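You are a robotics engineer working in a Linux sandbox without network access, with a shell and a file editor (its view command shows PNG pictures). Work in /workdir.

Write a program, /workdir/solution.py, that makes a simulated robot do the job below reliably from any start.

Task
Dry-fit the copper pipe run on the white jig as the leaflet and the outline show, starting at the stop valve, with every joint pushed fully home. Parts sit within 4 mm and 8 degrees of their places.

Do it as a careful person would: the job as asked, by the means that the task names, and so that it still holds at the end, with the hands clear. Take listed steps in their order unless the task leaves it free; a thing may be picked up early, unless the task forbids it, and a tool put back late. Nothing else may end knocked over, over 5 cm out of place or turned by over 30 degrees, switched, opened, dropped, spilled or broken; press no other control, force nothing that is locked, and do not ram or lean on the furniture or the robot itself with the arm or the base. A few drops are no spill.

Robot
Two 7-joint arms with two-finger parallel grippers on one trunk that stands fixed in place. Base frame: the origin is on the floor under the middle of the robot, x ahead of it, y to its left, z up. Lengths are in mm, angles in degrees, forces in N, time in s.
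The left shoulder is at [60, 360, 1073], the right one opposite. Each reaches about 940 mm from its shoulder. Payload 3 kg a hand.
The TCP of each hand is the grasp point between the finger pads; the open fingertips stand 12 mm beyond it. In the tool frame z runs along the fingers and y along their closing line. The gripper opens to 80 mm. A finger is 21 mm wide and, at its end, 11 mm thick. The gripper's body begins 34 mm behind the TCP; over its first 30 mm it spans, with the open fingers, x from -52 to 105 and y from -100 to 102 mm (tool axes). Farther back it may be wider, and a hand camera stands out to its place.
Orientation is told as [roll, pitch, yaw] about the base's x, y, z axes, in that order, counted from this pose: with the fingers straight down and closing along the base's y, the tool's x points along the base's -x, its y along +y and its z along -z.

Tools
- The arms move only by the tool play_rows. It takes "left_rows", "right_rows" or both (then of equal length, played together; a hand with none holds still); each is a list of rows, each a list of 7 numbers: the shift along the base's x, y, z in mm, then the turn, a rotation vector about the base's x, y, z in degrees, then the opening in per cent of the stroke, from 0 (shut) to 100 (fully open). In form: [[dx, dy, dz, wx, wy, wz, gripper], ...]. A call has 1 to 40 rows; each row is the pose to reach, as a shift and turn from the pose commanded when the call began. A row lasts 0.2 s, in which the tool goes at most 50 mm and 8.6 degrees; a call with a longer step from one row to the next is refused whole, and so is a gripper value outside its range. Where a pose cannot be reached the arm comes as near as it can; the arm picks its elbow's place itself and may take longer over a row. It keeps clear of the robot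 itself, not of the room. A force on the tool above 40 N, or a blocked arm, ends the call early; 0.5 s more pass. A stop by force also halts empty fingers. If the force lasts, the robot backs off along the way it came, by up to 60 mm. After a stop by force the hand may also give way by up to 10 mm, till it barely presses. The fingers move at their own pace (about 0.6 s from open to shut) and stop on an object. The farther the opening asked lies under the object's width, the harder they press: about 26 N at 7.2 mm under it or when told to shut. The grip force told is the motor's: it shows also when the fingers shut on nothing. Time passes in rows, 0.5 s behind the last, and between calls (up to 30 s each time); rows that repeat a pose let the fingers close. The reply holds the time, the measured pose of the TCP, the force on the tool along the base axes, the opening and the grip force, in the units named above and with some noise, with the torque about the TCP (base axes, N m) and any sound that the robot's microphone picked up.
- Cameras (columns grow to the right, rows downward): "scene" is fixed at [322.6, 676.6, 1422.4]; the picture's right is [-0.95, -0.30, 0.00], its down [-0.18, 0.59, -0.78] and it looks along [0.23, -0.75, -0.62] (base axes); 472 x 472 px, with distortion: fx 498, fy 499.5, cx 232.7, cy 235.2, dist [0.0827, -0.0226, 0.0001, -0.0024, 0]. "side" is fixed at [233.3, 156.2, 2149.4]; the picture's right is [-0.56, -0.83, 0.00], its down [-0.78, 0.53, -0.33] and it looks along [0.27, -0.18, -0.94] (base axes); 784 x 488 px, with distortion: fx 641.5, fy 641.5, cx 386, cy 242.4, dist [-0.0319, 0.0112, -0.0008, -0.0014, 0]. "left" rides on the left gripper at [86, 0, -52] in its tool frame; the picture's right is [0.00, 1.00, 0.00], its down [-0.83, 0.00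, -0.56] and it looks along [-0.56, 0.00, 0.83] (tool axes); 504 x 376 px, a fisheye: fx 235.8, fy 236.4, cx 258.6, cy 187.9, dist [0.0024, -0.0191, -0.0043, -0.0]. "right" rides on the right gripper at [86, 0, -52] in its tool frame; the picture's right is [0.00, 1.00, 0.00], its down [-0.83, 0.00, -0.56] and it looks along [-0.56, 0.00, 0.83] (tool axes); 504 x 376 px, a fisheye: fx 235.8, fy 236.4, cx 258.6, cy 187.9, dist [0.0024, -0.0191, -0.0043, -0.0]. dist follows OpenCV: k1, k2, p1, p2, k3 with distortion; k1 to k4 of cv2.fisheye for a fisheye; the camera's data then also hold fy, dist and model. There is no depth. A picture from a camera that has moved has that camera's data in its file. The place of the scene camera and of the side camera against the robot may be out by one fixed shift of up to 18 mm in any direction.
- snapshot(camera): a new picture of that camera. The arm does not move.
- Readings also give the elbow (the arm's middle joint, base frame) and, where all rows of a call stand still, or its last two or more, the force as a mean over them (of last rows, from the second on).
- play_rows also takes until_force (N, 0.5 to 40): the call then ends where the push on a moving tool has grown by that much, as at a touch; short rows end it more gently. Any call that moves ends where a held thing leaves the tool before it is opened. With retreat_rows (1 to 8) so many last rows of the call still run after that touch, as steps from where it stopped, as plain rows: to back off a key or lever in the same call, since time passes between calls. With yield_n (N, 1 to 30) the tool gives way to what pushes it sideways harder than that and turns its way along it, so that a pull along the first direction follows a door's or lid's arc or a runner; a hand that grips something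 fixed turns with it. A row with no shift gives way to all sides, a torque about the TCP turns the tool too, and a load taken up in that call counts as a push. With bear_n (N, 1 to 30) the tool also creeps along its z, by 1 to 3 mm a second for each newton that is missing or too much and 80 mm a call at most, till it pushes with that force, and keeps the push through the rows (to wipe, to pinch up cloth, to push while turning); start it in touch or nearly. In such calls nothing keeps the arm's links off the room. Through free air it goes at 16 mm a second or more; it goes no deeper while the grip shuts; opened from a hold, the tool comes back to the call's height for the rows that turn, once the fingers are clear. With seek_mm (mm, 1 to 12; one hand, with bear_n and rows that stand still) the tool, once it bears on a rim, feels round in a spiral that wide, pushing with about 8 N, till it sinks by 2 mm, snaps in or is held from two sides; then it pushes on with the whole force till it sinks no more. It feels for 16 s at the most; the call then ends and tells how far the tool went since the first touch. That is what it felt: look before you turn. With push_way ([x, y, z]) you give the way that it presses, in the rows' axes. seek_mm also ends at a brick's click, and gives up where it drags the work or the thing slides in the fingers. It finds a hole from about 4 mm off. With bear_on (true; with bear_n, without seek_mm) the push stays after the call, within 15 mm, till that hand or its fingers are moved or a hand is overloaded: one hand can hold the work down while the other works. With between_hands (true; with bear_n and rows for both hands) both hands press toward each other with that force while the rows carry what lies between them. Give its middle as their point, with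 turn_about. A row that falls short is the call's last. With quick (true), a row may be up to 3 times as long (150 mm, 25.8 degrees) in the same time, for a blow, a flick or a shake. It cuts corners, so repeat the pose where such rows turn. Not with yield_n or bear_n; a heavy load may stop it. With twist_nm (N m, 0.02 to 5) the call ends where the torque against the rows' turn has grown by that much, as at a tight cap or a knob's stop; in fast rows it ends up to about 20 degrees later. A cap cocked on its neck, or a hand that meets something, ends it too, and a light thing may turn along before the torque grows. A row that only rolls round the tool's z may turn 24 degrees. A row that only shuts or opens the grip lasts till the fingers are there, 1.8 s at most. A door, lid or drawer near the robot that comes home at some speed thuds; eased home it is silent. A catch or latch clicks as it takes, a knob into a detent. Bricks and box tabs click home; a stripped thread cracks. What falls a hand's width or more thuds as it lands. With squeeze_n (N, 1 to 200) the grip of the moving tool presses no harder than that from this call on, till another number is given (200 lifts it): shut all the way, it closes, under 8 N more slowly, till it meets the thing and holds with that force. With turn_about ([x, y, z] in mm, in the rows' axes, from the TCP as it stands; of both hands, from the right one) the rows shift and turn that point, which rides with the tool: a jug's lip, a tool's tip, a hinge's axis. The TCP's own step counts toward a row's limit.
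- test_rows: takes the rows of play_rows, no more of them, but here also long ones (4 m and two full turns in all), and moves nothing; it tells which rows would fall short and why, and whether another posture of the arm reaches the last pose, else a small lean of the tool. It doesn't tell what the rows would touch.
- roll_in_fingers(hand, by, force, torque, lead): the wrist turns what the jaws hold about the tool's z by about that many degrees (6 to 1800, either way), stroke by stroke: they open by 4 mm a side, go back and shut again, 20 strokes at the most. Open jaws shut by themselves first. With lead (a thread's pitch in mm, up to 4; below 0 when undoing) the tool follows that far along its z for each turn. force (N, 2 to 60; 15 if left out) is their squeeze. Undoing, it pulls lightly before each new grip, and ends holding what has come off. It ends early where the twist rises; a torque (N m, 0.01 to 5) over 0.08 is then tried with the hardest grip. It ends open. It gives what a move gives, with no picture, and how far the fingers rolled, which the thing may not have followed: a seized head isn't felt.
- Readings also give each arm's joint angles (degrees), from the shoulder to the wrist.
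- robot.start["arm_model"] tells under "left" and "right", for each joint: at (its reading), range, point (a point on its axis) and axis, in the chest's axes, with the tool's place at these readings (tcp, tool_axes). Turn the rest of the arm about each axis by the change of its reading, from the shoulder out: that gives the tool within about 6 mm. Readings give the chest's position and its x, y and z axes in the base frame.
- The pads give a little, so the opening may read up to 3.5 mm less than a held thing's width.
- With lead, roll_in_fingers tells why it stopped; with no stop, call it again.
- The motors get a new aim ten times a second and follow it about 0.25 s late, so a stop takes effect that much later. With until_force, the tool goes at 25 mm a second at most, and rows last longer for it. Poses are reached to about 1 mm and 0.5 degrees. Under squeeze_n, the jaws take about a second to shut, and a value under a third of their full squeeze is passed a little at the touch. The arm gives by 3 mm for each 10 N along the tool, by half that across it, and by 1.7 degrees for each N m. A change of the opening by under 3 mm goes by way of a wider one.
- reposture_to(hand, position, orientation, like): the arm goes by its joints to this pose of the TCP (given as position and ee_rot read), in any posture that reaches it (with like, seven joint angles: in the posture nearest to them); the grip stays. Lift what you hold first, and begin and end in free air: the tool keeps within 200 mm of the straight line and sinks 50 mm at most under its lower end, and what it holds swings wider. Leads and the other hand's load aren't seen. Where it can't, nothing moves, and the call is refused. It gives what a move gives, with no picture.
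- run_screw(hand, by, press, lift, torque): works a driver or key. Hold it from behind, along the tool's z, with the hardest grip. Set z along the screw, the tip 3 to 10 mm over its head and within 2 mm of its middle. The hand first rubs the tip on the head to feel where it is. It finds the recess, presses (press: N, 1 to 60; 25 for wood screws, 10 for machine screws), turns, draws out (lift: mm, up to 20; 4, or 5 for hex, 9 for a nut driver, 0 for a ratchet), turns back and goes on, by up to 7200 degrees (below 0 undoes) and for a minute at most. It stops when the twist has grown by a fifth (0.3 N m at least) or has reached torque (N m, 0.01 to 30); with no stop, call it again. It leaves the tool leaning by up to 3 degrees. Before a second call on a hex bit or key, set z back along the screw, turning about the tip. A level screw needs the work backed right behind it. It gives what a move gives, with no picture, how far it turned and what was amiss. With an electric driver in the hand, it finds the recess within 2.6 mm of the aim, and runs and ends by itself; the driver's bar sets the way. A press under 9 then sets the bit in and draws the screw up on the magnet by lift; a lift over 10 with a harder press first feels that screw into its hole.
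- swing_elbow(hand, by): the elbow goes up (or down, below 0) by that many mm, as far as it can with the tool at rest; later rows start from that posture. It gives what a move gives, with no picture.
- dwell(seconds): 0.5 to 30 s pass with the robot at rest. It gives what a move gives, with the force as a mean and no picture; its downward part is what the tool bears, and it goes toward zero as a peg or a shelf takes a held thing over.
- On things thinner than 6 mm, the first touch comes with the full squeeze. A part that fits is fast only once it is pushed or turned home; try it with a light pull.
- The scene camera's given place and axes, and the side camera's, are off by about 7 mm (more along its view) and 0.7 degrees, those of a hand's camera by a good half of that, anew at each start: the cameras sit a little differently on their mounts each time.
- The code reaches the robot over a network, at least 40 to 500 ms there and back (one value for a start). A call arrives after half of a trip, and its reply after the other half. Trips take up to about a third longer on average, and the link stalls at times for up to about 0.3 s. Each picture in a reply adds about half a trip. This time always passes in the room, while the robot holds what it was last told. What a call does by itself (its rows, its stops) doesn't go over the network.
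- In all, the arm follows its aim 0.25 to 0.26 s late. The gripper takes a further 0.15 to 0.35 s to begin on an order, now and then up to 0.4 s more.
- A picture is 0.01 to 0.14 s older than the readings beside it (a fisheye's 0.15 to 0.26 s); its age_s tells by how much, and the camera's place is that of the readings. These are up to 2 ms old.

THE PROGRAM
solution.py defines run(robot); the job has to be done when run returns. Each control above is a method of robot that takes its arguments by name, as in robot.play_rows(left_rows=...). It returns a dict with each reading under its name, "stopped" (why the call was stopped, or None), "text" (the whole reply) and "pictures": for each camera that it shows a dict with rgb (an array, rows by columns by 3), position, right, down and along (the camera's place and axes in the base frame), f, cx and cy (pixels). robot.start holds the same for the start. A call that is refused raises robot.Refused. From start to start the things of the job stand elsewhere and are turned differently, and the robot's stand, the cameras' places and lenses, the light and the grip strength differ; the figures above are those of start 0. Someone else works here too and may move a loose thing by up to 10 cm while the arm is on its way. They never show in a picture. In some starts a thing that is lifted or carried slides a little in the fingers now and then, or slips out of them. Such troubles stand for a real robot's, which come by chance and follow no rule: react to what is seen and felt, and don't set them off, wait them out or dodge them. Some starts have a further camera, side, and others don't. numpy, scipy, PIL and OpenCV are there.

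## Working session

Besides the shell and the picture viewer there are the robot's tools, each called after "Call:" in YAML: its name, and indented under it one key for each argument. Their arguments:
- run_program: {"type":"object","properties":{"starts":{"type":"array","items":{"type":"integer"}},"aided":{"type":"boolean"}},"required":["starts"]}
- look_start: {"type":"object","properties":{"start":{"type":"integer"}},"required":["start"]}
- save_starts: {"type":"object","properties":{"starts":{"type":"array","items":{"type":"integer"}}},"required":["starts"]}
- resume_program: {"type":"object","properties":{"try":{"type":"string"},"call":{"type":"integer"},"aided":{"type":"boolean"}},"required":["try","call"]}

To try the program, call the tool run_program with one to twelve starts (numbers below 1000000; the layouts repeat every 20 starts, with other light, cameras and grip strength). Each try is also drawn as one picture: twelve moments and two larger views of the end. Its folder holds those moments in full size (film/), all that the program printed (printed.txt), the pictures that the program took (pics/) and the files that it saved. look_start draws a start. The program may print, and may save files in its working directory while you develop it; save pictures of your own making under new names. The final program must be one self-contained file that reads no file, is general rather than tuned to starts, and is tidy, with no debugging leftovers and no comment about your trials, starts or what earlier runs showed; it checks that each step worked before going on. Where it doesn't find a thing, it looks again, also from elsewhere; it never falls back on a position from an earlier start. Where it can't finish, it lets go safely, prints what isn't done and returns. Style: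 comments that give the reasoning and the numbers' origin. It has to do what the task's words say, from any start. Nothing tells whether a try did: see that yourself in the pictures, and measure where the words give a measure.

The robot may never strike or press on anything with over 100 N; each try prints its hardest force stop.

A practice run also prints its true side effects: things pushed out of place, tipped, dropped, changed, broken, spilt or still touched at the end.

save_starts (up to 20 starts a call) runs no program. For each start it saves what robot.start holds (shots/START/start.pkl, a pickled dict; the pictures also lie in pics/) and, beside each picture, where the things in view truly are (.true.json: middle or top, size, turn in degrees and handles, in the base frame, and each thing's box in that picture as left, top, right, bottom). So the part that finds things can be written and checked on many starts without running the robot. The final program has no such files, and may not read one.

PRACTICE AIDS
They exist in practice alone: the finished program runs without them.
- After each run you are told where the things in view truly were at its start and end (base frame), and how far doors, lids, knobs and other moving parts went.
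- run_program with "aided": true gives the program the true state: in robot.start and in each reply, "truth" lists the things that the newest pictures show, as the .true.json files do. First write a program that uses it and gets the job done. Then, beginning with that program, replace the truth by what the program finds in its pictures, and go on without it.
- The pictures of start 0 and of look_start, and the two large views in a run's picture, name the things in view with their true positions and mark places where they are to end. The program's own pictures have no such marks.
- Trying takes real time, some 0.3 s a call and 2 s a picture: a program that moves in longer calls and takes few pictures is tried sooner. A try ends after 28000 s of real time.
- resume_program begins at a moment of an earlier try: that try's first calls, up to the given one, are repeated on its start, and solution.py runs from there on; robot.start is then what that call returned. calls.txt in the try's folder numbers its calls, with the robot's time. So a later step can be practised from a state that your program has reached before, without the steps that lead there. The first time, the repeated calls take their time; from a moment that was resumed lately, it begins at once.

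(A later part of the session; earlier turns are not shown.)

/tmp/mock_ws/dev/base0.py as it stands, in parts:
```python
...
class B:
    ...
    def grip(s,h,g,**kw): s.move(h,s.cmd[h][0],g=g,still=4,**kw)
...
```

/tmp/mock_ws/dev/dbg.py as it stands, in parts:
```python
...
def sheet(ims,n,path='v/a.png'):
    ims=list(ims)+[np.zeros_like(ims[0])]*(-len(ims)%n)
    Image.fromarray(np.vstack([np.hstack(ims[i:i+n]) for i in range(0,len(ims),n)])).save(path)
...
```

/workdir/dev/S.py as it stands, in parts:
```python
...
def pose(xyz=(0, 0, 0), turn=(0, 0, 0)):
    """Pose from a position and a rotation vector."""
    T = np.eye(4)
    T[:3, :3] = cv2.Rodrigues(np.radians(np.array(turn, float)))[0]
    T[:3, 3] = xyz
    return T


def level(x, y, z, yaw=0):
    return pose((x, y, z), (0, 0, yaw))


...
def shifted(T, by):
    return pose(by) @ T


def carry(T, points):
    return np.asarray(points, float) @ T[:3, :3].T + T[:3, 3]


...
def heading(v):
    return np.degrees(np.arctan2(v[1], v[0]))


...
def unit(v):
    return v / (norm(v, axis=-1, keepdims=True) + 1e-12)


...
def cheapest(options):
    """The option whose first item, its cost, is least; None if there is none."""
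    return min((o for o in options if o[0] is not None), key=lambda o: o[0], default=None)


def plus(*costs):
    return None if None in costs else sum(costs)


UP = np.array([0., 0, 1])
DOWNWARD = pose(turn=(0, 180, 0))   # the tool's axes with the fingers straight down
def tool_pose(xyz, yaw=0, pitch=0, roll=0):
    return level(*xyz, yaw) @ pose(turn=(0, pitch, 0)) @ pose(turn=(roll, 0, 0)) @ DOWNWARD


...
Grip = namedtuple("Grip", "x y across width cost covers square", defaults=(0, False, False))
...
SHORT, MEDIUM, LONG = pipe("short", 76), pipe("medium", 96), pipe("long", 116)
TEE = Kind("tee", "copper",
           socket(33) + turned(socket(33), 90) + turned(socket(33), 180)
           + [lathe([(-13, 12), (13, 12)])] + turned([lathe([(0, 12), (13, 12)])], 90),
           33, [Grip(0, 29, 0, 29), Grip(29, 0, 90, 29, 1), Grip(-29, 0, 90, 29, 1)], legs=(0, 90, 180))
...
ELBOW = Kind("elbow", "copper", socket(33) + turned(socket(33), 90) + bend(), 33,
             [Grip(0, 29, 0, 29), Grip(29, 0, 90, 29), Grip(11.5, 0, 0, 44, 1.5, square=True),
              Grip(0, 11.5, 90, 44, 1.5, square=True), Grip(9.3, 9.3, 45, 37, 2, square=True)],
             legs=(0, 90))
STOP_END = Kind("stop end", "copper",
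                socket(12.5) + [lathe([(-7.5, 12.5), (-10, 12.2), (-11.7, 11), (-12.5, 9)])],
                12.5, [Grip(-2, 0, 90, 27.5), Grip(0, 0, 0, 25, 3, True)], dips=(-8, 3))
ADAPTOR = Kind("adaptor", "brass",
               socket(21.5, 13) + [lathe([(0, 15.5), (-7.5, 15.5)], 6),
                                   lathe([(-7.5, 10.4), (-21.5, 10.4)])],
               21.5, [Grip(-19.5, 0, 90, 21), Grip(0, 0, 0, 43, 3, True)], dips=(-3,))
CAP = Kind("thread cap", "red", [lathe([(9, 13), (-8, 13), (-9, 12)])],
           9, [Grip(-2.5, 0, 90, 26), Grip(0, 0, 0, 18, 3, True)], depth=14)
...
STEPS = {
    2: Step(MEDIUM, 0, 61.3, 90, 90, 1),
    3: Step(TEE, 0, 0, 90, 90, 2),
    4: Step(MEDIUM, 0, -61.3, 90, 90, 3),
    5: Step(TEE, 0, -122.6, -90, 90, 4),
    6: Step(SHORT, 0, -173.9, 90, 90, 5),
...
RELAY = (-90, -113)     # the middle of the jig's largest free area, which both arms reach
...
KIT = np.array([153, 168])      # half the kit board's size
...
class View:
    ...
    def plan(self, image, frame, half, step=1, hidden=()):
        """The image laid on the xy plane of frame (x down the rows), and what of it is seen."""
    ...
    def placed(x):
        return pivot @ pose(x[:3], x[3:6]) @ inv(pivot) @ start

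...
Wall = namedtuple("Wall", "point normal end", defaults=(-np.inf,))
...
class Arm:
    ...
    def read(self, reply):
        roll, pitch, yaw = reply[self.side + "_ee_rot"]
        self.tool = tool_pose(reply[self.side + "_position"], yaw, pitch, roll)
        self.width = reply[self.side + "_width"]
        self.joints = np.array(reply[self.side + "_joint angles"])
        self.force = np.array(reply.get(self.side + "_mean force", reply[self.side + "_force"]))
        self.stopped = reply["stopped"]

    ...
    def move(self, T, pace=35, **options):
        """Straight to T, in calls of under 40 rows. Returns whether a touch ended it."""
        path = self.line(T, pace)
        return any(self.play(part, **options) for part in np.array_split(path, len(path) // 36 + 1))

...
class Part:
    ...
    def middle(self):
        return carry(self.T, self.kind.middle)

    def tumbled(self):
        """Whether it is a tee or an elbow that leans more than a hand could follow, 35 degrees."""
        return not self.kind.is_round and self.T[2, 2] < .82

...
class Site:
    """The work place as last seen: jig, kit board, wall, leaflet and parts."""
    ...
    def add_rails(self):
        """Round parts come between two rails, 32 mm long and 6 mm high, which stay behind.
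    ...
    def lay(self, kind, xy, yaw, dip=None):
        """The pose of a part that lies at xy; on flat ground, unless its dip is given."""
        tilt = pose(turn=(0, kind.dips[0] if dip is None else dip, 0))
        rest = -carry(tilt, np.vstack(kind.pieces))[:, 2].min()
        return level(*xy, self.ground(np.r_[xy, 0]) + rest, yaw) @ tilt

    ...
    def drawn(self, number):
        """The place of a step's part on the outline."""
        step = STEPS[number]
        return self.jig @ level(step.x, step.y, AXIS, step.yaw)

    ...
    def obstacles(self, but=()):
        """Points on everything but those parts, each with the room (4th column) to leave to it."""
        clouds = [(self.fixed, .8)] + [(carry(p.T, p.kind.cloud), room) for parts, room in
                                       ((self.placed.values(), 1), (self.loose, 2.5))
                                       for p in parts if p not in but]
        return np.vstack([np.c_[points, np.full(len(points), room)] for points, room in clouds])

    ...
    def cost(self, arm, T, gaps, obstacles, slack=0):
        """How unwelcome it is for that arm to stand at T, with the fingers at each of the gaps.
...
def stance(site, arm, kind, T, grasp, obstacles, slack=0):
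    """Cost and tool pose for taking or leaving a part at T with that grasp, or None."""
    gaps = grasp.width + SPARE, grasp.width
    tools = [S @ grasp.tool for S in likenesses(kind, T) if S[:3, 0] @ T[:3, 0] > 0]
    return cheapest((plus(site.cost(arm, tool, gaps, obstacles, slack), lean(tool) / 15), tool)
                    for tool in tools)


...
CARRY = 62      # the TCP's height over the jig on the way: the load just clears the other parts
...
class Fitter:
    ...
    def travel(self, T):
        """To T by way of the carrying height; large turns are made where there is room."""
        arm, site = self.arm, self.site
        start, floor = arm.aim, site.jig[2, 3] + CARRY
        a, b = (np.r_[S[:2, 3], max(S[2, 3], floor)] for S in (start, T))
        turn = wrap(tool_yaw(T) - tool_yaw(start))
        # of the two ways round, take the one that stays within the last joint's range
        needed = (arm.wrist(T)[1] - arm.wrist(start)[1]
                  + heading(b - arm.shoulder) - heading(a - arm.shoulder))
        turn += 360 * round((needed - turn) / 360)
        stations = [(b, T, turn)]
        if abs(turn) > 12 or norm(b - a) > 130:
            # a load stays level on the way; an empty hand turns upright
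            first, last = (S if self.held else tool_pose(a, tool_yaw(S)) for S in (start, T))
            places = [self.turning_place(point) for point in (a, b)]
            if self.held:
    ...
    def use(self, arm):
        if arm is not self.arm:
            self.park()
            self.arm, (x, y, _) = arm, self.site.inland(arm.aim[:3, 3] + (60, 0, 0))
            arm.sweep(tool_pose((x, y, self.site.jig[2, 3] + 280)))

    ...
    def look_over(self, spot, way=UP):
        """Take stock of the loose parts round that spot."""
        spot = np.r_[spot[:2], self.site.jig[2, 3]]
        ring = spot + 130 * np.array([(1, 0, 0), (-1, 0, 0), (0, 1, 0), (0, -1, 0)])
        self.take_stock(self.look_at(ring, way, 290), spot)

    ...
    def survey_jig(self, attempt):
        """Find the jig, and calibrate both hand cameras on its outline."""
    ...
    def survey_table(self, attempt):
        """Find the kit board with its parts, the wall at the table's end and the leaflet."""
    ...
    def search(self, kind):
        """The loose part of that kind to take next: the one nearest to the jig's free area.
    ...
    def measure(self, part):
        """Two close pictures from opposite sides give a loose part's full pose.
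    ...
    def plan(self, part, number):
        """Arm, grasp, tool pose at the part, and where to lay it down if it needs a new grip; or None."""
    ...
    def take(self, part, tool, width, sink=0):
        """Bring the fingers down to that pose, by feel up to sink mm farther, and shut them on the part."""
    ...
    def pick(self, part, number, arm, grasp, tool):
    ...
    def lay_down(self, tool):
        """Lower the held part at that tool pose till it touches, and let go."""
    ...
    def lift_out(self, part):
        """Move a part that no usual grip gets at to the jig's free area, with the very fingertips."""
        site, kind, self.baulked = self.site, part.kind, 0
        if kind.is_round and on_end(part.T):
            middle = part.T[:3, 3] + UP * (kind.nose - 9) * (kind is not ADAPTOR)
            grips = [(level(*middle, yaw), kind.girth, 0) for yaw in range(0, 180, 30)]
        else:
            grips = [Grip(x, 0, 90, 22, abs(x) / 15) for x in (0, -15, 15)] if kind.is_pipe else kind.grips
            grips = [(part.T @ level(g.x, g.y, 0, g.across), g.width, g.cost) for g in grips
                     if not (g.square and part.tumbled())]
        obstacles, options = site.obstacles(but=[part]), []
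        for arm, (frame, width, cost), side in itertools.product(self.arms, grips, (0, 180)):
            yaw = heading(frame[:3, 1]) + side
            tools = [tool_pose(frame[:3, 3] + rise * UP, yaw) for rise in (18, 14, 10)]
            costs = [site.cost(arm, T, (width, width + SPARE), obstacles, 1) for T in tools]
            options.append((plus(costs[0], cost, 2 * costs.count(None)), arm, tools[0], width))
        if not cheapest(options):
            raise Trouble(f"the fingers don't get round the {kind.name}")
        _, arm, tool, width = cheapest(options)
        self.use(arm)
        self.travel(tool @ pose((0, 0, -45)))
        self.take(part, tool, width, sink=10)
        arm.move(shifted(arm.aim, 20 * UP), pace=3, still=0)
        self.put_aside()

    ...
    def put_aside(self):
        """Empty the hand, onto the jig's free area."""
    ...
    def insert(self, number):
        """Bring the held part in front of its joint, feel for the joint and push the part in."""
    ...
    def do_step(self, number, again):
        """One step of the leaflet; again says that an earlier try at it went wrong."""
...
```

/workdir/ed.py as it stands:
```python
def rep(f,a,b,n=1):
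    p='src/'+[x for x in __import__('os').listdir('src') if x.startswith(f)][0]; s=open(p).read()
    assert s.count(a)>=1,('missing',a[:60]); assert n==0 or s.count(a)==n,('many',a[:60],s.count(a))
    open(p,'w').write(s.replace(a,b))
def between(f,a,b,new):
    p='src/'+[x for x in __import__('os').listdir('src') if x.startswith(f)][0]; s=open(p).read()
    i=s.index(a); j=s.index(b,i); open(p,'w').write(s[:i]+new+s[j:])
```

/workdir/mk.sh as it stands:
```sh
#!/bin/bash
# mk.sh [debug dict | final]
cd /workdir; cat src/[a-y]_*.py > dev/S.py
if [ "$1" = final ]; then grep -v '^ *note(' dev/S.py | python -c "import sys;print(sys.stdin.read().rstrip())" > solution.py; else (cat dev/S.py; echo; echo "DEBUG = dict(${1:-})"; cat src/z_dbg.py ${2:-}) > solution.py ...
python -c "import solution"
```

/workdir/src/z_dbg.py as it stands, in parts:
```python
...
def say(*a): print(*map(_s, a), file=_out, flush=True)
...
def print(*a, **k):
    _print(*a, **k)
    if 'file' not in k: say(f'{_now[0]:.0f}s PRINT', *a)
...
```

```bash
cd /workdir; export PYTHONPATH=$PYTHONPATH:/workdir; python - <<'E'
from ed import *
rep('h_','''        start, floor = arm.aim, site.jig[2, 3] + CARRY
''','''        start, floor = arm.aim, site.jig[2, 3] + CARRY
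        if self.held:   # a part that was taken askew hangs lower than the usual 23 mm
            load = carry(inv(self.grasp), self.held.kind.cloud)
            floor += max(0, *(-(load @ S[2, :3]).min() - 23 for S in (start, T)))
''')
E
cat > dev/x6.py <<'E'

def _run(self):
    self.survey_jig(0); self.survey_table(0); site = self.site
    spots = iter([(-90, 60), (60, -200), (60, -40), (-90, -200)])
    here = carry(site.jig, (*RELAY, 0))
    def nearest(kind): return min((p for p in site.loose if p.kind is kind), key=lambda p: norm(p.middle() - here))
    for kind, number, g, down, where in ((TEE, 3, Grip(0, 0, 0, 66), (0, 1, 0), (-90, -113)), (ELBOW, 7, Grip(11.5, 0, 0, 44), (0, 1, 0), (60, -190)),
                                  (ELBOW, 7, Grip(22, 22, 135, 64), (-.707, -.707, 0), (-80, -113))):
        try:
            part = min((p for p in site.loose if p.kind is kind and p.middle()[1] < site.jig[1, 3] - 270), key=lambda p: norm(p.middle() - here))
            self.focus = part.middle(); self.measure(part)
            a, grasp, tool, relay = self.plan(part, number); self.pick(part, number, a, grasp, tool); self.put_aside(); self.measure(part)
            opts = []
            for side, (p0, p1), a in itertools.product((90, -90), ((-25, 52), (50, -27)), self.arms):
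                frame = part.T @ level(g.x, g.y, 0, g.across)
                tool = tool_pose(frame[:3, 3] + (0, 0, 2), heading(frame[:3, 0]) + side, p0) @ pose((0, 0, -3.4)); gr = inv(part.T) @ tool
                c0 = site.cost(a, tool, [g.width + 11], site.obstacles(but=[part]), 2)
                for yaw in range(0, 360, 15):
                    T = tool_pose((0, 0, 0), yaw, p1); S = T @ inv(gr)
                    if (S[:3, :3] @ down)[2] > -.8: continue
                    h = carry(S, kind.cloud); T = shifted(T, carry(site.jig, (*where, 0)) - np.r_[h.mean(0)[:2], h[:, 2].min()])
                    opts.append((plus(c0, site.cost(a, T, [g.width + 11], site.obstacles(but=[part]), 2)), a, tool, T))
            c, a, tool, leave = cheapest(opts); self.use(a)
            self.travel(tool @ pose((0, 0, -55)))
            try: self.take(part, tool, g.width)
            except Trouble as e: print('take', e); self.take(part, tool, float(str(e).split()[4]) + 1.5)
            a.move(shifted(a.aim, 20 * UP), pace=8)
            self.lay_down(leave); site.loose.remove(part); self.look_over(self.focus)
            for _ in range(3):
                part = self.search(kind); say('STOCK', part.T); self.focus = part.middle()
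                self.measure(part); say('TUMBLED', part.tumbled(), part.T[2, :3].round(2).tolist())
                if not part.tumbled(): break
                self.lift_out(part); say('LAID', self.arm.tool @ DOWNWARD); self.look_over(self.focus)
            a, grasp, tool, relay = self.plan(part, number); self.pick(part, number, a, grasp, tool)
            xy = next(spots); self.lay_down(cheapest(filter(None, (stance(site, a, kind, site.lay(kind, carry(site.jig, (*xy, 0))[:2], y), grasp, site.obstacles()) for y in range(0, 360, 45))))[1])
            self.look_over(self.focus)
        except (Trouble, TypeError) as e: print(kind.name, repr(e)); self.put_aside()
Fitter.run = _run
E
sed -i 's/spots = iter(\[(-90, 60), (60, -200), (60, -40), (-90, -200)\])/spots = iter([(-90, 100), (70, 60), (60, -40)])/' dev/x6.py; ./mk.sh "" dev/x6.py
```

```text
(no output)
```

Call:
run_program:
  starts: [2]
  aided: true

```text
start 2: the program ran to its end; ended at 644 s after 320 calls; force stops 0; side effects: cr elbow5 on the floor; picture: runs/048_start2/film.png
truly, at the start (base frame, mm): medium copper pipe middle [707.0, -393.0, 765.0], turned -92.0 degrees; beaded copper tee middle [600.0, -272.0, 769.0], turned -92.0 degrees; medium copper pipe middle [711.0, -243.0, 765.0], turned -92.0 degrees; beaded copper tee middle [517.0, -269.0, 769.0], turned -92.0 degrees; short copper pipe middle [703.0, -542.0, 765.0], turned -92.0 degrees; beaded copper elbow middle [577.0, -389.0, 769.0], turned 89.0 degrees; long copper pipe middle [705.0, -492.0, 765.0], turned -92.0 degrees; copper stop end middle [593.0, -455.0, 769.0], turned -92.0 degrees; short copper pipe middle [710.0, -293.0, 765.0], turned -92.0 degrees; beaded copper elbow middle [514.0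, -369.0, 769.0], turned -92.0 degrees; long copper pipe middle [709.0, -343.0, 765.0], turned -92.0 degrees; copper stop end middle [592.0, -521.0, 769.0], turned -92.0 degrees; short copper pipe middle [706.0, -442.0, 765.0], turned -92.0 degrees; brass tap adaptor middle [519.0, -453.0, 768.0], turned -92.0 degrees; thread cap middle [511.0, -519.0, 767.0], turned -92.0 degrees; pipe run leaflet middle [899.0, -92.0, 873.0], turned -92.0 degrees
truly, at the end (base frame, mm): medium copper pipe middle [707.0, -393.0, 765.0], turned -92.0 degrees; beaded copper tee middle [600.0, -272.0, 769.0], turned -92.0 degrees; medium copper pipe middle [711.0, -243.0, 765.0], turned -92.0 degrees; beaded copper tee middle [555.0, 21.0, 776.0], turned -54.0 degrees; short copper pipe middle [703.0, -542.0, 765.0], turned -92.0 degrees; beaded copper elbow middle [260.0, 286.0, 14.0], turned 91.0 degrees; long copper pipe middle [705.0, -492.0, 765.0], turned -92.0 degrees; copper stop end middle [593.0, -455.0, 769.0], turned -92.0 degrees; short copper pipe middle [710.0, -293.0, 765.0], turned -92.0 degrees; beaded copper elbow middle [515.0, -41.0, 766.0], turned 85.0 degrees; long copper pipe middle [709.0, -343.0, 765.0], turned -92.0 degrees; copper stop end middle [592.0, -521.0, 769.0], turned -92.0 degrees; short copper pipe middle [706.0, -442.0, 765.0], turned -92.0 degrees; brass tap adaptor middle [519.0, -453.0, 768.0], turned -92.0 degrees; thread cap middle [511.0, -519.0, 767.0], turned -92.0 degrees; pipe run leaflet middle [899.0, -92.0, 873.0], turned -92.0 degrees
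tee Trouble('the fingers met something beside the tee')
elbow TypeError('cannot unpack non-iterable NoneType object')
elbow TypeError('cannot unpack non-iterable NoneType object')
```

```bash
cd /workdir; cut -c1-200 runs/048_start2/trace.txt | grep -v "take_stock\|measured"
```

```text
cal [610.0 112.0 752.0 0.0 0.0 0.0] [0, 0, 0, 0, 0, 0, 0, 0, 0, 1, 1, 1, 1, 1, 1, 1, 1, 1]
210s survey_jig [9] [611.8 110.8 752.0 0.0 0.0 -0.0] [-0.9 0.5 1.9 -0.2 -0.1 0.3] [1.1, 1.0, 0.85] [2.3 -4.3 4.0 0.1 -0.3 -0.4] [1.08, 1.0, 0.85]
253s survey_table [9] [0.0 -694.9 -12.0] [-0.0, 1.0, 0.0] -inf [198.8 0.0 -12.0] [-0.94, 0.04, 0.34] -394.14 [8.0 -504.0 2.0 0.0 0.0 -2.0] [153 168]
279s measure [1] tee [507.6 -269.3 768.5 0.0 0.0 -91.5] 0.82 # 6 true [0.1 0.6 0.5] -92.00 0
279s plan [0] 3 right [-0.0 29.0 3.4 0.0 -0.0 90.0] at [536.6 -270.1 771.9 0.0 -0.0 -1.5]
   pick # 7 0.83 [-0.2 -0.5 -0.0 -0.0 -0.0 0.1]
300s take [0] 28.60 [-0.0 29.0 3.4 0.0 -0.0 90.0]
342s measure [1] tee [521.0 -1.3 766.5 -0.0 -0.0 -0.5] 0.78 # 13 true [0.9 0.0 0.5] 0.00 0
395s take [0] 65.60 [0.0 -2.6 4.2 -0.0 50.0 -90.0]
STOCK [526.1 -7.8 766.5 0.0 0.0 0.0]
445s measure [5] tee [526.2 1.6 784.6 -89.5 -0.2 -44.8] 0.73 # 44 true [-1.3 0.4 0.6] -45.00 90
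TUMBLED True [0.0, -1.0, 0.01]
484s PRINT tee Trouble('the fingers met something beside the tee')
499s measure [1] elbow [504.9 -359.1 768.5 0.0 0.0 -90.8] 0.50 # 52 true [-0.0 -0.5 0.5] -92.00 0
499s plan [0] 7 right [-0.0 29.0 3.4 0.0 -0.0 90.0] at [533.9 -359.5 771.9 0.0 -0.0 -0.8]
   pick # 53 0.90 [-0.1 -0.4 -0.0 -0.0 -0.0 -0.8]
518s take [0] 28.70 [0.0 29.0 3.4 0.0 -0.0 90.0]
565s measure [1] elbow [523.2 -49.6 759.5 18.9 -14.7 85.5] 0.54 # 60 true [-0.1 -0.2 1.2] 85.00 24
565s PRINT elbow TypeError('cannot unpack non-iterable NoneType object')
582s measure [2] elbow [585.3 -396.7 763.1 15.9 -19.9 89.4] 0.56 # 77 true [0.5 -0.2 0.4] 89.00 26
582s plan [3] 7 right [29.9 0.7 4.9 -8.0 10.0 0.0] at [586.2 -370.3 777.9 7.2 -10.3 92.1] relay [551.6 43.6 771.4 -8.0 10.0 0.0]
   pick # 78 0.88 [-0.0 -0.3 -0.0 -0.0 0.0 -0.6]
608s take [0] 28.90 [29.9 0.7 4.9 -8.0 10.0 0.0]
   !! 629.40 {'heard': 'thud'}
   !! 632.60 {'heard': 'thud'}
643s measure [6] elbow [558.4 23.8 784.4 -24.2 53.3 177.0] 0.28 # 111 true [-40.5 -56.5 -8.7] 85.00 24
643s PRINT elbow TypeError('cannot unpack non-iterable NoneType object')
```

```bash
cd /workdir; cat > /tmp/a.py <<'E'
import sys; sys.path.insert(0,'dev')
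import S; from S import *; from dbg import *
V,L=load(S,'048_start2')
vs=[L[44]['views'][0],L[44]['views'][1],L[60]['views'][0],L[60]['views'][1],L[111]['views'][0],L[111]['views'][1]]
sheet([np.ascontiguousarray(V[v].data['rgb']) for v in vs],3)
E
python /tmp/a.py; tail -32 runs/048_start2/calls.txt | tr '\n' ';'
```

```text
289 581.8 s dwell;290 582.3 s snapshot;291 588.7 s play_rows;292 590.1 s dwell;293 590.6 s snapshot;294 592.5 s play_rows;295 593.9 s play_rows;296 595.4 s play_rows;297 598.5 s play_rows;298 600.0 s play_rows;299 601.5 s play_rows;300 603.0 s play_rows;301 606.9 s play_rows;302 608.4 s play_rows;303 609.9 s play_rows;304 611.0 s play_rows;305 612.5 s play_rows;306 617.4 s play_rows;307 618.8 s reposture_to;308 620.4 s reposture_to;309 624.0 s play_rows;310 625.6 s play_rows;311 627.1 s play_rows;312 629.4 s play_rows;313 632.6 s play_rows;314 634.7 s play_rows;315 636.2 s dwell;316 636.5 s snapshot;317 639.2 s play_rows;318 641.5 s play_rows;319 643.0 s dwell;320 643.4 s snapshot;
```

View /workdir/v/a.png

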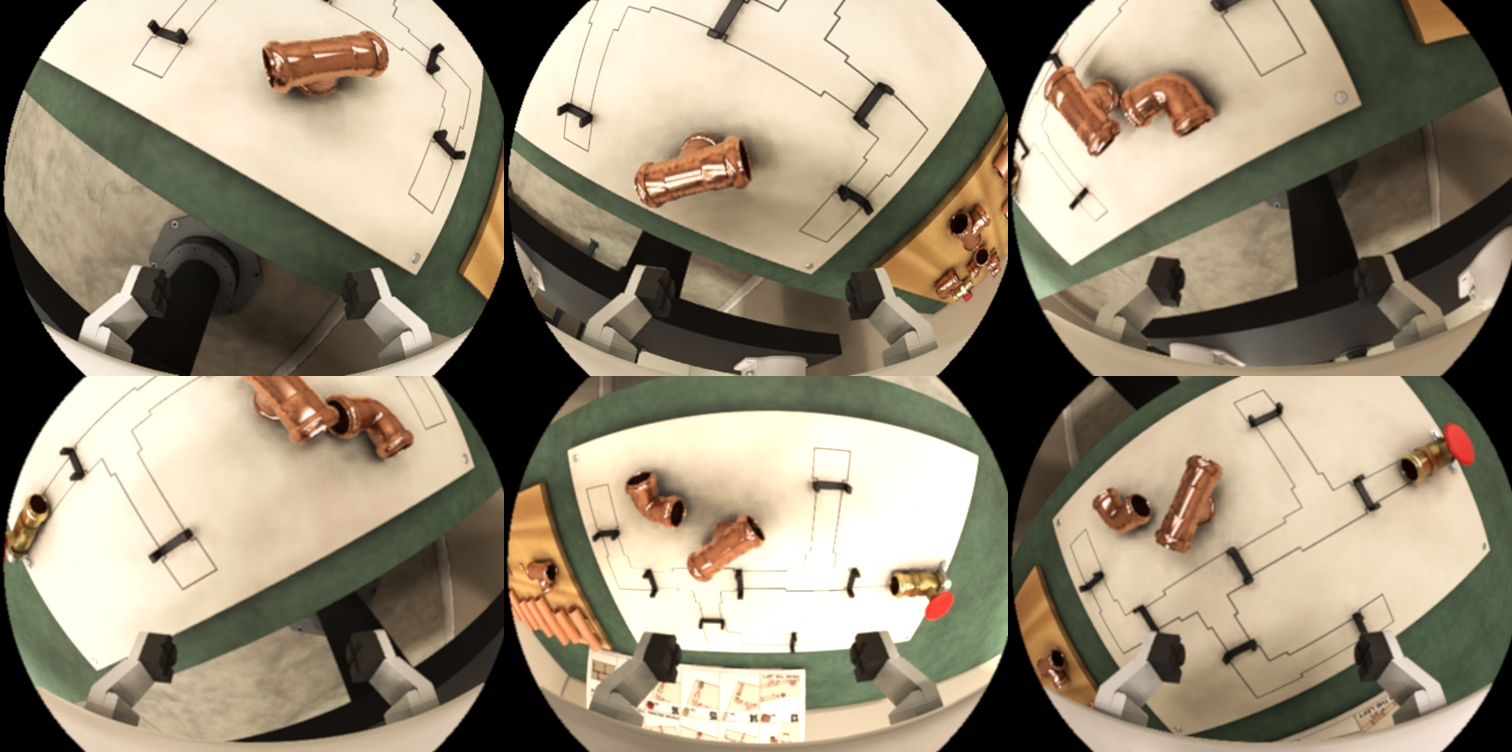

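```bash
cd /workdir; export PYTHONPATH=$PYTHONPATH:/workdir; python - <<'E'
from ed import *
rep('h_','''            grips = [(part.T @ level(g.x, g.y, 0, g.across), g.width, g.cost) for g in grips
                     if not (g.square and part.tumbled())]
''','''            grips = [(part.T @ level(g.x, g.y, 0, g.across), g.width, g.cost) for g in grips
                     if not (g.square and part.tumbled())]
        if part.tumbled():      # over its lower beads, the part itself is in the way
            top = max(frame[2, 3] for frame, *_ in grips)
            grips = [grip for grip in grips if grip[0][2, 3] > top - 12]
''')
s=open('dev/x6.py').read()
s=s.replace("tool_pose(frame[:3, 3] + (0, 0, 2),","tool_pose(np.r_[frame[:2, 3], site.jig[2, 3] + 16.5],")
s=s.replace("print(kind.name, repr(e)); self.put_aside()","print(kind.name, repr(e)); self.put_aside(); break")
s=s.replace("a, grasp, tool, relay = self.plan(part, number); self.pick(part, number, a, grasp, tool); self.put_aside(); self.measure(part)","a, grasp, tool, relay = self.plan(part, number); self.pick(part, number, a, grasp, tool); self.put_aside(); self.measure(part); say('FLAT', part.T)")
s=s.replace("((-25, 52), (50, -27))","((-25, 52), (50, -27), (-20, 55), (45, -32), (55, -25))")
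open('dev/x6.py','w').write(s)
E
./mk.sh "" dev/x6.py
```

```text
(no output)
```

Call:
run_program:
  starts: [2]
  aided: true

```text
start 2: the program ran to its end; ended at 628 s after 312 calls; force stops 0; side effects: none; picture: runs/049_start2/film.png
truly, at the start (base frame, mm): medium copper pipe middle [707.0, -393.0, 765.0], turned -92.0 degrees; beaded copper tee middle [600.0, -272.0, 769.0], turned -92.0 degrees; medium copper pipe middle [711.0, -243.0, 765.0], turned -92.0 degrees; beaded copper tee middle [517.0, -269.0, 769.0], turned -92.0 degrees; short copper pipe middle [703.0, -542.0, 765.0], turned -92.0 degrees; beaded copper elbow middle [577.0, -389.0, 769.0], turned 89.0 degrees; long copper pipe middle [705.0, -492.0, 765.0], turned -92.0 degrees; copper stop end middle [593.0, -455.0, 769.0], turned -92.0 degrees; short copper pipe middle [710.0, -293.0, 765.0], turned -92.0 degrees; beaded copper elbow middle [514.0, -369.0, 769.0], turned -92.0 degrees; long copper pipe middle [709.0, -343.0, 765.0], turned -92.0 degrees; copper stop end middle [592.0, -521.0, 769.0], turned -92.0 degrees; short copper pipe middle [706.0, -442.0, 765.0], turned -92.0 degrees; brass tap adaptor middle [519.0, -453.0, 768.0], turned -92.0 degrees; thread cap middle [511.0, -519.0, 767.0], turned -92.0 degrees; pipe run leaflet middle [899.0, -92.0, 873.0], turned -92.0 degrees
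truly, at the end (base frame, mm): medium copper pipe middle [707.0, -393.0, 765.0], turned -92.0 degrees; beaded copper tee middle [600.0, -272.0, 769.0], turned -92.0 degrees; medium copper pipe middle [711.0, -243.0, 765.0], turned -92.0 degrees; beaded copper tee middle [521.0, 7.0, 767.0], turned 180.0 degrees; short copper pipe middle [703.0, -542.0, 765.0], turned -92.0 degrees; beaded copper elbow middle [577.0, -389.0, 769.0], turned 89.0 degrees; long copper pipe middle [705.0, -492.0, 765.0], turned -92.0 degrees; copper stop end middle [593.0, -455.0, 769.0], turned -92.0 degrees; short copper pipe middle [710.0, -293.0, 765.0], turned -92.0 degrees; beaded copper elbow middle [514.0, -369.0, 769.0], turned -92.0 degrees; long copper pipe middle [709.0, -343.0, 765.0], turned -92.0 degrees; copper stop end middle [592.0, -521.0, 769.0], turned -92.0 degrees; short copper pipe middle [706.0, -442.0, 765.0], turned -92.0 degrees; brass tap adaptor middle [519.0, -453.0, 768.0], turned -92.0 degrees; thread cap middle [511.0, -519.0, 767.0], turned -92.0 degrees; pipe run leaflet middle [899.0, -92.0, 873.0], turned -92.0 degrees
tee TypeError("'NoneType' object is not subscriptable")
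```

```bash
cd /workdir; cut -c1-200 runs/049_start2/trace.txt | grep -v "take_stock\|measured"
```

```text
cal [610.0 112.0 752.0 0.0 0.0 0.0] [0, 0, 0, 0, 0, 0, 0, 0, 0, 1, 1, 1, 1, 1, 1, 1, 1, 1]
208s survey_jig [8] [611.7 110.9 752.2 0.0 0.0 -0.0] [-0.9 0.4 1.7 -0.2 -0.1 0.3] [1.1, 1.0, 0.85] [2.2 -4.3 3.8 0.1 -0.3 -0.4] [1.08, 1.0, 0.85]
249s survey_table [8] [0.0 -695.0 -12.0] [-0.0, 1.0, 0.0] -inf [198.4 0.0 -12.0] [-0.94, 0.04, 0.34] -398.15 [8.0 -504.0 2.0 0.0 0.0 -2.0] [153 168]
274s measure [2] tee [507.4 -269.1 768.6 0.0 -0.0 -91.5] 0.76 # 6 true [0.4 0.3 0.4] -92.00 0
274s plan [0] 3 right [-0.0 29.0 3.4 0.0 -0.0 90.0] at [536.3 -269.8 772.0 -0.0 -0.0 -1.5]
   pick # 7 0.85 [-0.1 -0.3 -0.0 -0.0 -0.0 0.0]
297s take [0] 28.30 [0.0 29.0 3.4 0.0 -0.0 90.0]
340s measure [1] tee [520.5 -2.5 766.7 -0.0 -0.0 0.1] 0.78 # 13 true [0.5 -0.8 0.3] 0.00 0
FLAT [520.5 -2.5 766.7 -0.0 -0.0 0.1]
396s take [0] 65.70 [0.0 -2.6 4.2 -0.0 50.0 -90.0]
STOCK [527.0 -7.8 766.7 0.0 0.0 0.0]
446s measure [5] tee [526.9 1.3 784.3 -90.0 0.2 135.4] 0.81 # 44 true [-1.0 0.7 0.9] -45.00 90
TUMBLED True [-0.0, -1.0, -0.0]
524s take [0] 28.40 [-30.1 -8.5 0.4 89.8 -0.3 -0.5]
547s lift_out [1] [522.9 2.7 786.3 -57.9 0.4 149.9]
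LAID [561.4 5.9 821.3 31.9 -0.2 149.9]
STOCK [528.0 21.0 766.5 0.2 -0.1 131.0]
569s measure [1] tee [527.8 20.8 766.7 -0.0 0.0 131.0] 0.74 # 50 true [0.2 0.3 0.3] -49.00 179
TUMBLED False [-0.0, -0.0, 1.0]
569s plan [0] 3 right [-0.0 29.0 3.4 0.0 -0.0 90.0] at [505.9 1.7 770.1 0.0 0.0 -139.0]
   pick # 51 0.86 [0.1 0.2 -0.0 -0.0 0.0 0.3]
599s take [0] 28.80 [0.0 29.0 3.4 0.0 -0.0 90.0]
600s PRINT tee TypeError("'NoneType' object is not subscriptable")
```

```bash
cd /workdir; python - <<'E'
s=open('dev/x6.py').read()
s=s.replace("(TEE, 3, Grip(0, 0, 0, 66), (0, 1, 0), (-90, -113)), ","")
s=s.replace("(60, -190)),","(-80, -100)),")
s=s.replace("xy = next(spots); self.lay_down(cheapest(filter(None, (stance(site, a, kind, site.lay(kind, carry(site.jig, (*xy, 0))[:2], y), grasp, site.obstacles()) for y in range(0, 360, 45))))[1])",
 "self.lay_down(cheapest(filter(None, (stance(site, a, kind, site.lay(kind, carry(site.jig, (*xy, 0))[:2], y), grasp, site.obstacles()) for y in range(0, 360, 45) for xy in ((65, -200), (60, -40)))))[1])")
s=s.replace("part = self.search(kind); say('STOCK'","part = self.search(kind); part = nearest(kind); say('STOCK'")
open('dev/x6.py','w').write(s)
E
./mk.sh "" dev/x6.py
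```

```text
(no output)
```

Call:
run_program:
  starts: [2]
  aided: true

```text
start 2: the program ran to its end; ended at 400 s after 202 calls; force stops 0; side effects: none; picture: runs/050_start2/film.png
truly, at the start (base frame, mm): medium copper pipe middle [707.0, -393.0, 765.0], turned -92.0 degrees; beaded copper tee middle [600.0, -272.0, 769.0], turned -92.0 degrees; medium copper pipe middle [711.0, -243.0, 765.0], turned -92.0 degrees; beaded copper tee middle [517.0, -269.0, 769.0], turned -92.0 degrees; short copper pipe middle [703.0, -542.0, 765.0], turned -92.0 degrees; beaded copper elbow middle [577.0, -389.0, 769.0], turned 89.0 degrees; long copper pipe middle [705.0, -492.0, 765.0], turned -92.0 degrees; copper stop end middle [593.0, -455.0, 769.0], turned -92.0 degrees; short copper pipe middle [710.0, -293.0, 765.0], turned -92.0 degrees; beaded copper elbow middle [514.0, -369.0, 769.0], turned -92.0 degrees; long copper pipe middle [709.0, -343.0, 765.0], turned -92.0 degrees; copper stop end middle [592.0, -521.0, 769.0], turned -92.0 degrees; short copper pipe middle [706.0, -442.0, 765.0], turned -92.0 degrees; brass tap adaptor middle [519.0, -453.0, 768.0], turned -92.0 degrees; thread cap middle [511.0, -519.0, 767.0], turned -92.0 degrees; pipe run leaflet middle [899.0, -92.0, 873.0], turned -92.0 degrees
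truly, at the end (base frame, mm): medium copper pipe middle [707.0, -393.0, 765.0], turned -92.0 degrees; beaded copper tee middle [600.0, -272.0, 769.0], turned -92.0 degrees; medium copper pipe middle [711.0, -243.0, 765.0], turned -92.0 degrees; beaded copper tee middle [517.0, -269.0, 769.0], turned -92.0 degrees; short copper pipe middle [703.0, -542.0, 765.0], turned -92.0 degrees; beaded copper elbow middle [577.0, -389.0, 769.0], turned 89.0 degrees; long copper pipe middle [705.0, -492.0, 765.0], turned -92.0 degrees; copper stop end middle [593.0, -455.0, 769.0], turned -92.0 degrees; short copper pipe middle [710.0, -293.0, 765.0], turned -92.0 degrees; beaded copper elbow middle [571.0, 102.0, 766.0], turned 80.0 degrees; long copper pipe middle [709.0, -343.0, 765.0], turned -92.0 degrees; copper stop end middle [592.0, -521.0, 769.0], turned -92.0 degrees; short copper pipe middle [706.0, -442.0, 765.0], turned -92.0 degrees; brass tap adaptor middle [519.0, -453.0, 768.0], turned -92.0 degrees; thread cap middle [511.0, -519.0, 767.0], turned -92.0 degrees; pipe run leaflet middle [899.0, -92.0, 873.0], turned -92.0 degrees
take the left arm didn't get there: stopped in row 3 (left hand): the held thing left the tool; the commanded pose is now the measured one
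ValueError("could not convert string to float: 'get'") []
time: 399.4
left_position: [528.4, -9.7, 770.4]
left_ee_rot: [0.2, 50.1, -95.7]
left_force: [-0.2, -0.5, -0.7]
left_mean force: [0.02, -0.28, -0.07]
left_ft_torque: [0.02, 0.01, 0.03]
left_width: 0.0
left_finger_force: 30.9
left_joint angles: [59.4, 56.0, -13.7, 82.6, -23.9, 79.9, -35.4]
left_elbow:
```

```bash
cd /workdir; cut -c1-200 runs/050_start2/trace.txt | grep -v "take_stock\|measured"
```

```text
cal [610.0 112.0 752.0 0.0 0.0 0.0] [0, 0, 0, 0, 0, 0, 0, 0, 0, 1, 1, 1, 1, 1, 1, 1, 1, 1]
211s survey_jig [9] [611.7 110.9 751.8 0.0 0.0 -0.0] [-0.9 0.4 2.0 -0.2 -0.1 0.3] [1.09, 1.0, 0.86] [2.1 -4.4 4.2 0.1 -0.3 -0.4] [1.09, 1.0, 0.85]
255s survey_table [9] [-0.0 -695.0 -12.0] [-0.0, 1.0, 0.0] -inf [198.9 0.0 -12.0] [-0.94, 0.04, 0.34] -412.11 [8.0 -504.0 2.0 0.0 0.0 -2.0] [153 168]
282s measure [2] elbow [504.8 -359.2 768.3 0.0 0.0 -90.9] 0.52 # 8 true [0.1 -0.4 0.7] -92.00 0
282s plan [0] 7 right [-0.0 29.0 3.4 0.0 -0.0 90.0] at [533.8 -359.6 771.7 0.0 -0.0 -0.9]
   pick # 9 0.85 [-0.3 -0.0 -0.0 -0.0 -0.0 -0.6]
304s take [0] 28.40 [0.0 29.0 3.4 0.0 -0.0 90.0]
345s measure [1] elbow [517.7 -6.0 760.3 16.3 -17.4 -6.1] 0.49 # 16 true [0.4 -0.0 0.4] -7.00 24
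FLAT [517.7 -6.0 760.3 16.3 -17.4 -6.1]
399s PRINT ValueError("could not convert string to float: 'get'") []
399s PRINT time: 399.4
left_position: [528.4, -9.7, 770.4]
left_ee_rot: [0.2, 50.1, -95.7]
left_force: [-0.2, -0.5, -0.7]
left_mean force: [0.02, -0.28, -0.07]
left_ft_torque: [0.02, 0.01, 0.03]
left_width: 0.0
left_finger_force: 30.9
left_joint angles: [59.4, 56.0, -13.7, 82.6, -23.9, 79.9, -35.4]
left_elbow:
```

```bash
cd /workdir; awk '$2>1715 && $2<1735' runs/046_start179/calls.txt; head -4 runs/046_start179/trace.txt | cut -c1-420; python - <<'E'
import sys,pickle; sys.path.insert(0,'dev')
import S,numpy as np; from dbg import *
V,L=pickle.load(open('runs/046_start179/log.pkl','rb'))
jig,mounts=[e for e in L if e['who']=='cal'][-1]['r']
st=pickle.load(open('shots/19/start.pkl','rb'))
am={k:{a:np.array(b).tolist() for a,b in v.items()} for k,v in st['arm_model'].items()}
open('dev/x7.py','w').write(f'''
_JIG = np.array({jig.tolist()}); _MOUNTS = np.array({np.array(mounts).tolist()}); _AM = {am}
_init = Fitter.__init__
def _init2(self, robot):
    say(list(robot.start.keys())); robot.start.setdefault('arm_model', _AM); _init(self, robot)
Fitter.__init__ = _init2
def _run(self):
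    site = self.site = Site(_JIG)
    for a, m, w in zip(self.arms, _MOUNTS, ([1.08, 1.0, 0.83], [1.04, 1.0, 0.84])): a.mount, a.white = m, np.array(w)
    site.walls = [Wall(carry(_JIG, (0, -696, -12)), np.array([0., 1, 0])), Wall(carry(_JIG, (207.8, 0, -12)), unit(np.array([-.94, .09, .34])), _JIG[1, 3] - 290)]
    site.boards.append((_JIG @ level(-8, -488, 2, -3), -KIT, KIT)); self.arm = self.arms[0]; self.arm.wall = site.walls[0]
    for n in range(2, 11): site.placed[n] = Part(STEPS[n].kind, site.drawn(n)); self.seated.add(n)
    for k, x, y, a in ((CAP, 591, -449, -5), (ADAPTOR, 602, -384, 176), (LONG, 786, -430, 176), (SHORT, 782, -480, 176), (STOP_END, 670, -454, -7)): site.loose.append(Part(k, site.lay(k, (x, y), a)))
    site.add_rails(); self.focus = self.arm.tool[:3, 3]
    for k in range(4):
        try: self.do_step(11, True); break
        except Trouble as e: print('T', e)
Fitter.run = _run
''')
E
./mk.sh "" dev/x7.py
```

```text
906 1716.8 s play_rows
907 1718.2 s play_rows
908 1719.5 s play_rows
909 1720.5 s play_rows
910 1723.8 s play_rows
911 1726.0 s play_rows
912 1727.6 s reposture_to
913 1729.3 s play_rows
914 1730.7 s dwell
915 1731.0 s snapshot
916 1733.4 s play_rows
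cal [710.0 164.0 752.0 0.0 0.0 0.0] [0, 0, 0, 0, 0, 0, 0, 0, 0, 1, 1, 1, 1, 1, 1, 1, 1, 1]
188s survey_jig [7] [711.9 161.0 752.2 0.0 0.0 -0.1] [-3.8 -0.8 -5.2 -0.3 -0.2 0.2] [1.08, 1.0, 0.83] [6.2 -2.6 12.3 -0.1 0.3 0.2] [1.04, 1.0, 0.84]
227s take_stock [3] 15 v 23 shor(797,-230,177) medi(801,-180,177) long(786,-430,176) medi(792,-330,-3) shor(788,-380,176) shor(782,-480,176) elbo(673,-295,-92) long(794,-280,177) stop(675,-390,4) stop(672,-454,-177) elbo(615,-284,134) tee(710,-184,109) thre(591,-449,-5) tee(595,-201,-92) adap(602,-384,176)
227s survey_table [8] [0.0 -696.0 -12.0] [0.0, 1.0, 0.0] -inf [208.4 0.0 -12.0] [-0.94, 0.09, 0.34] -290.25 [-8.0 -488.0 2.0 0.0 0.0 -3.0] [153 168]
```

Call:
resume_program:
  try: "046_start179"
  call: 910
  aided: true

```text
start 179: the program ran to its end; ended at 1857 s after 82 calls; force stops 0; side effects: none; picture: runs/051_start179/film.png
truly, at the start (base frame, mm): medium copper pipe middle [791.0, -330.0, 765.0], turned -93.0 degrees; beaded copper tee middle [702.0, -187.0, 769.0], turned 109.0 degrees; medium copper pipe middle [800.0, -180.0, 765.0], turned -93.0 degrees; beaded copper tee middle [605.0, -201.0, 769.0], turned -93.0 degrees; short copper pipe middle [783.0, -479.0, 765.0], turned -93.0 degrees; beaded copper elbow middle [682.0, -305.0, 769.0], turned -93.0 degrees; long copper pipe middle [786.0, -430.0, 765.0], turned -93.0 degrees; copper stop end middle [676.0, -389.0, 769.0], turned -93.0 degrees; short copper pipe middle [797.0, -230.0, 765.0], turned -93.0 degrees; beaded copper elbow middle [601.0, -284.0, 770.0], turned 129.0 degrees; long copper pipe middle [794.0, -280.0, 765.0], turned -93.0 degrees; copper stop end middle [672.0, -455.0, 769.0], turned -93.0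 degrees; short copper pipe middle [789.0, -380.0, 765.0], turned -93.0 degrees; brass tap adaptor middle [602.0, -385.0, 768.0], turned -93.0 degrees; thread cap middle [591.0, -450.0, 767.0], turned -93.0 degrees; copper kit board middle [704.0, -325.0, 750.0], turned -93.0 degrees
truly, at the end (base frame, mm): medium copper pipe middle [712.0, 80.0, 766.0], turned -10.0 degrees; beaded copper tee middle [705.0, 161.0, 767.0], turned 92.0 degrees; medium copper pipe middle [712.0, 222.0, 766.0], turned 1.0 degrees; beaded copper tee middle [744.0, 14.0, 767.0], turned -87.0 degrees; short copper pipe middle [783.0, -479.0, 765.0], turned -93.0 degrees; beaded copper elbow middle [533.0, -49.0, 757.0], turned -131.0 degrees; long copper pipe middle [786.0, -430.0, 765.0], turned -93.0 degrees; copper stop end middle [591.0, 162.0, 766.0], turned 88.0 degrees; short copper pipe middle [710.0, -7.0, 766.0], turned 5.0 degrees; beaded copper elbow middle [705.0, -54.0, 766.0], turned 95.0 degrees; long copper pipe middle [643.0, 161.0, 766.0], turned -91.0 degrees; copper stop end middle [672.0, -455.0, 769.0], turned -93.0 degrees; short copper pipe middle [790.0, 36.0, 766.0], turned 79.0 degrees; brass tap adaptor middle [602.0, -385.0, 768.0], turned -93.0 degrees; thread cap middle [591.0, -450.0, 767.0], turned -93.0 degrees; pipe run leaflet middle [1002.0, 14.0, 873.0], turned -96.0 degrees
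T the fingers met something on their way down
T the short pipe isn't seen in its joint
T what looked like a short pipe is a long pipe
T what looked like a short pipe is a long pipe
```

```bash
cd /workdir; d=$(ls -d runs/* | tail -1); echo $d; cut -c1-200 $d/trace.txt
```

```text
runs/051_start179
['stopped', 'text', 'time', 'left_position', 'left_ee_rot', 'left_force', 'left_mean force', 'left_ft_torque', 'left_width', 'left_finger_force', 'left_joint angles', 'left_elbow', 'right_position', '
1718s take_stock [1] 15 v 0 thre(591,-449,-5) adap(602,-384,176) long(786,-430,176) shor(782,-480,176) stop(670,-454,-7) elbo(735,16,-87)
   seen 10 0.68 gap 17.31 [14.3 2.3 0.0 0.0 0.0 -7.3] # 1 true [26.9 0.7 1.3] 85.00
   seen 10 0.68 gap 18.01 [15.0 2.4 0.0 -0.0 0.0 -7.5] # 5 true [26.9 0.7 1.3] 85.00
   PRESS FAILED 10 180 5 4 the fingers met something on their way down
1778s PRINT T the fingers met something on their way down
1786s take_stock [0] 15 v 3 thre(591,-449,-5) adap(602,-384,176) long(786,-430,176) shor(782,-480,176) stop(670,-454,-7) elbo(735,16,-87)
   seen 10 0.71 gap 21.55 [17.3 -0.7 0.0 -0.0 0.1 -10.9] # 10 true [26.9 -2.3 -0.7] 79.00
1803s PRINT T the short pipe isn't seen in its joint
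1811s take_stock [1] 15 v 6 thre(591,-449,-5) adap(602,-384,176) long(786,-430,176) shor(782,-480,176) stop(670,-454,-7) elbo(734,13,-86) shor(790,36,169)
   measured 0.93 0.93
1829s PRINT T what looked like a short pipe is a long pipe
1838s take_stock [1] 15 v 9 thre(591,-449,-5) adap(602,-384,176) long(786,-430,176) shor(782,-480,176) stop(670,-454,-7) elbo(734,13,-86) shor(791,35,169)
   measured 0.92 0.92
1857s PRINT T what looked like a short pipe is a long pipe
```

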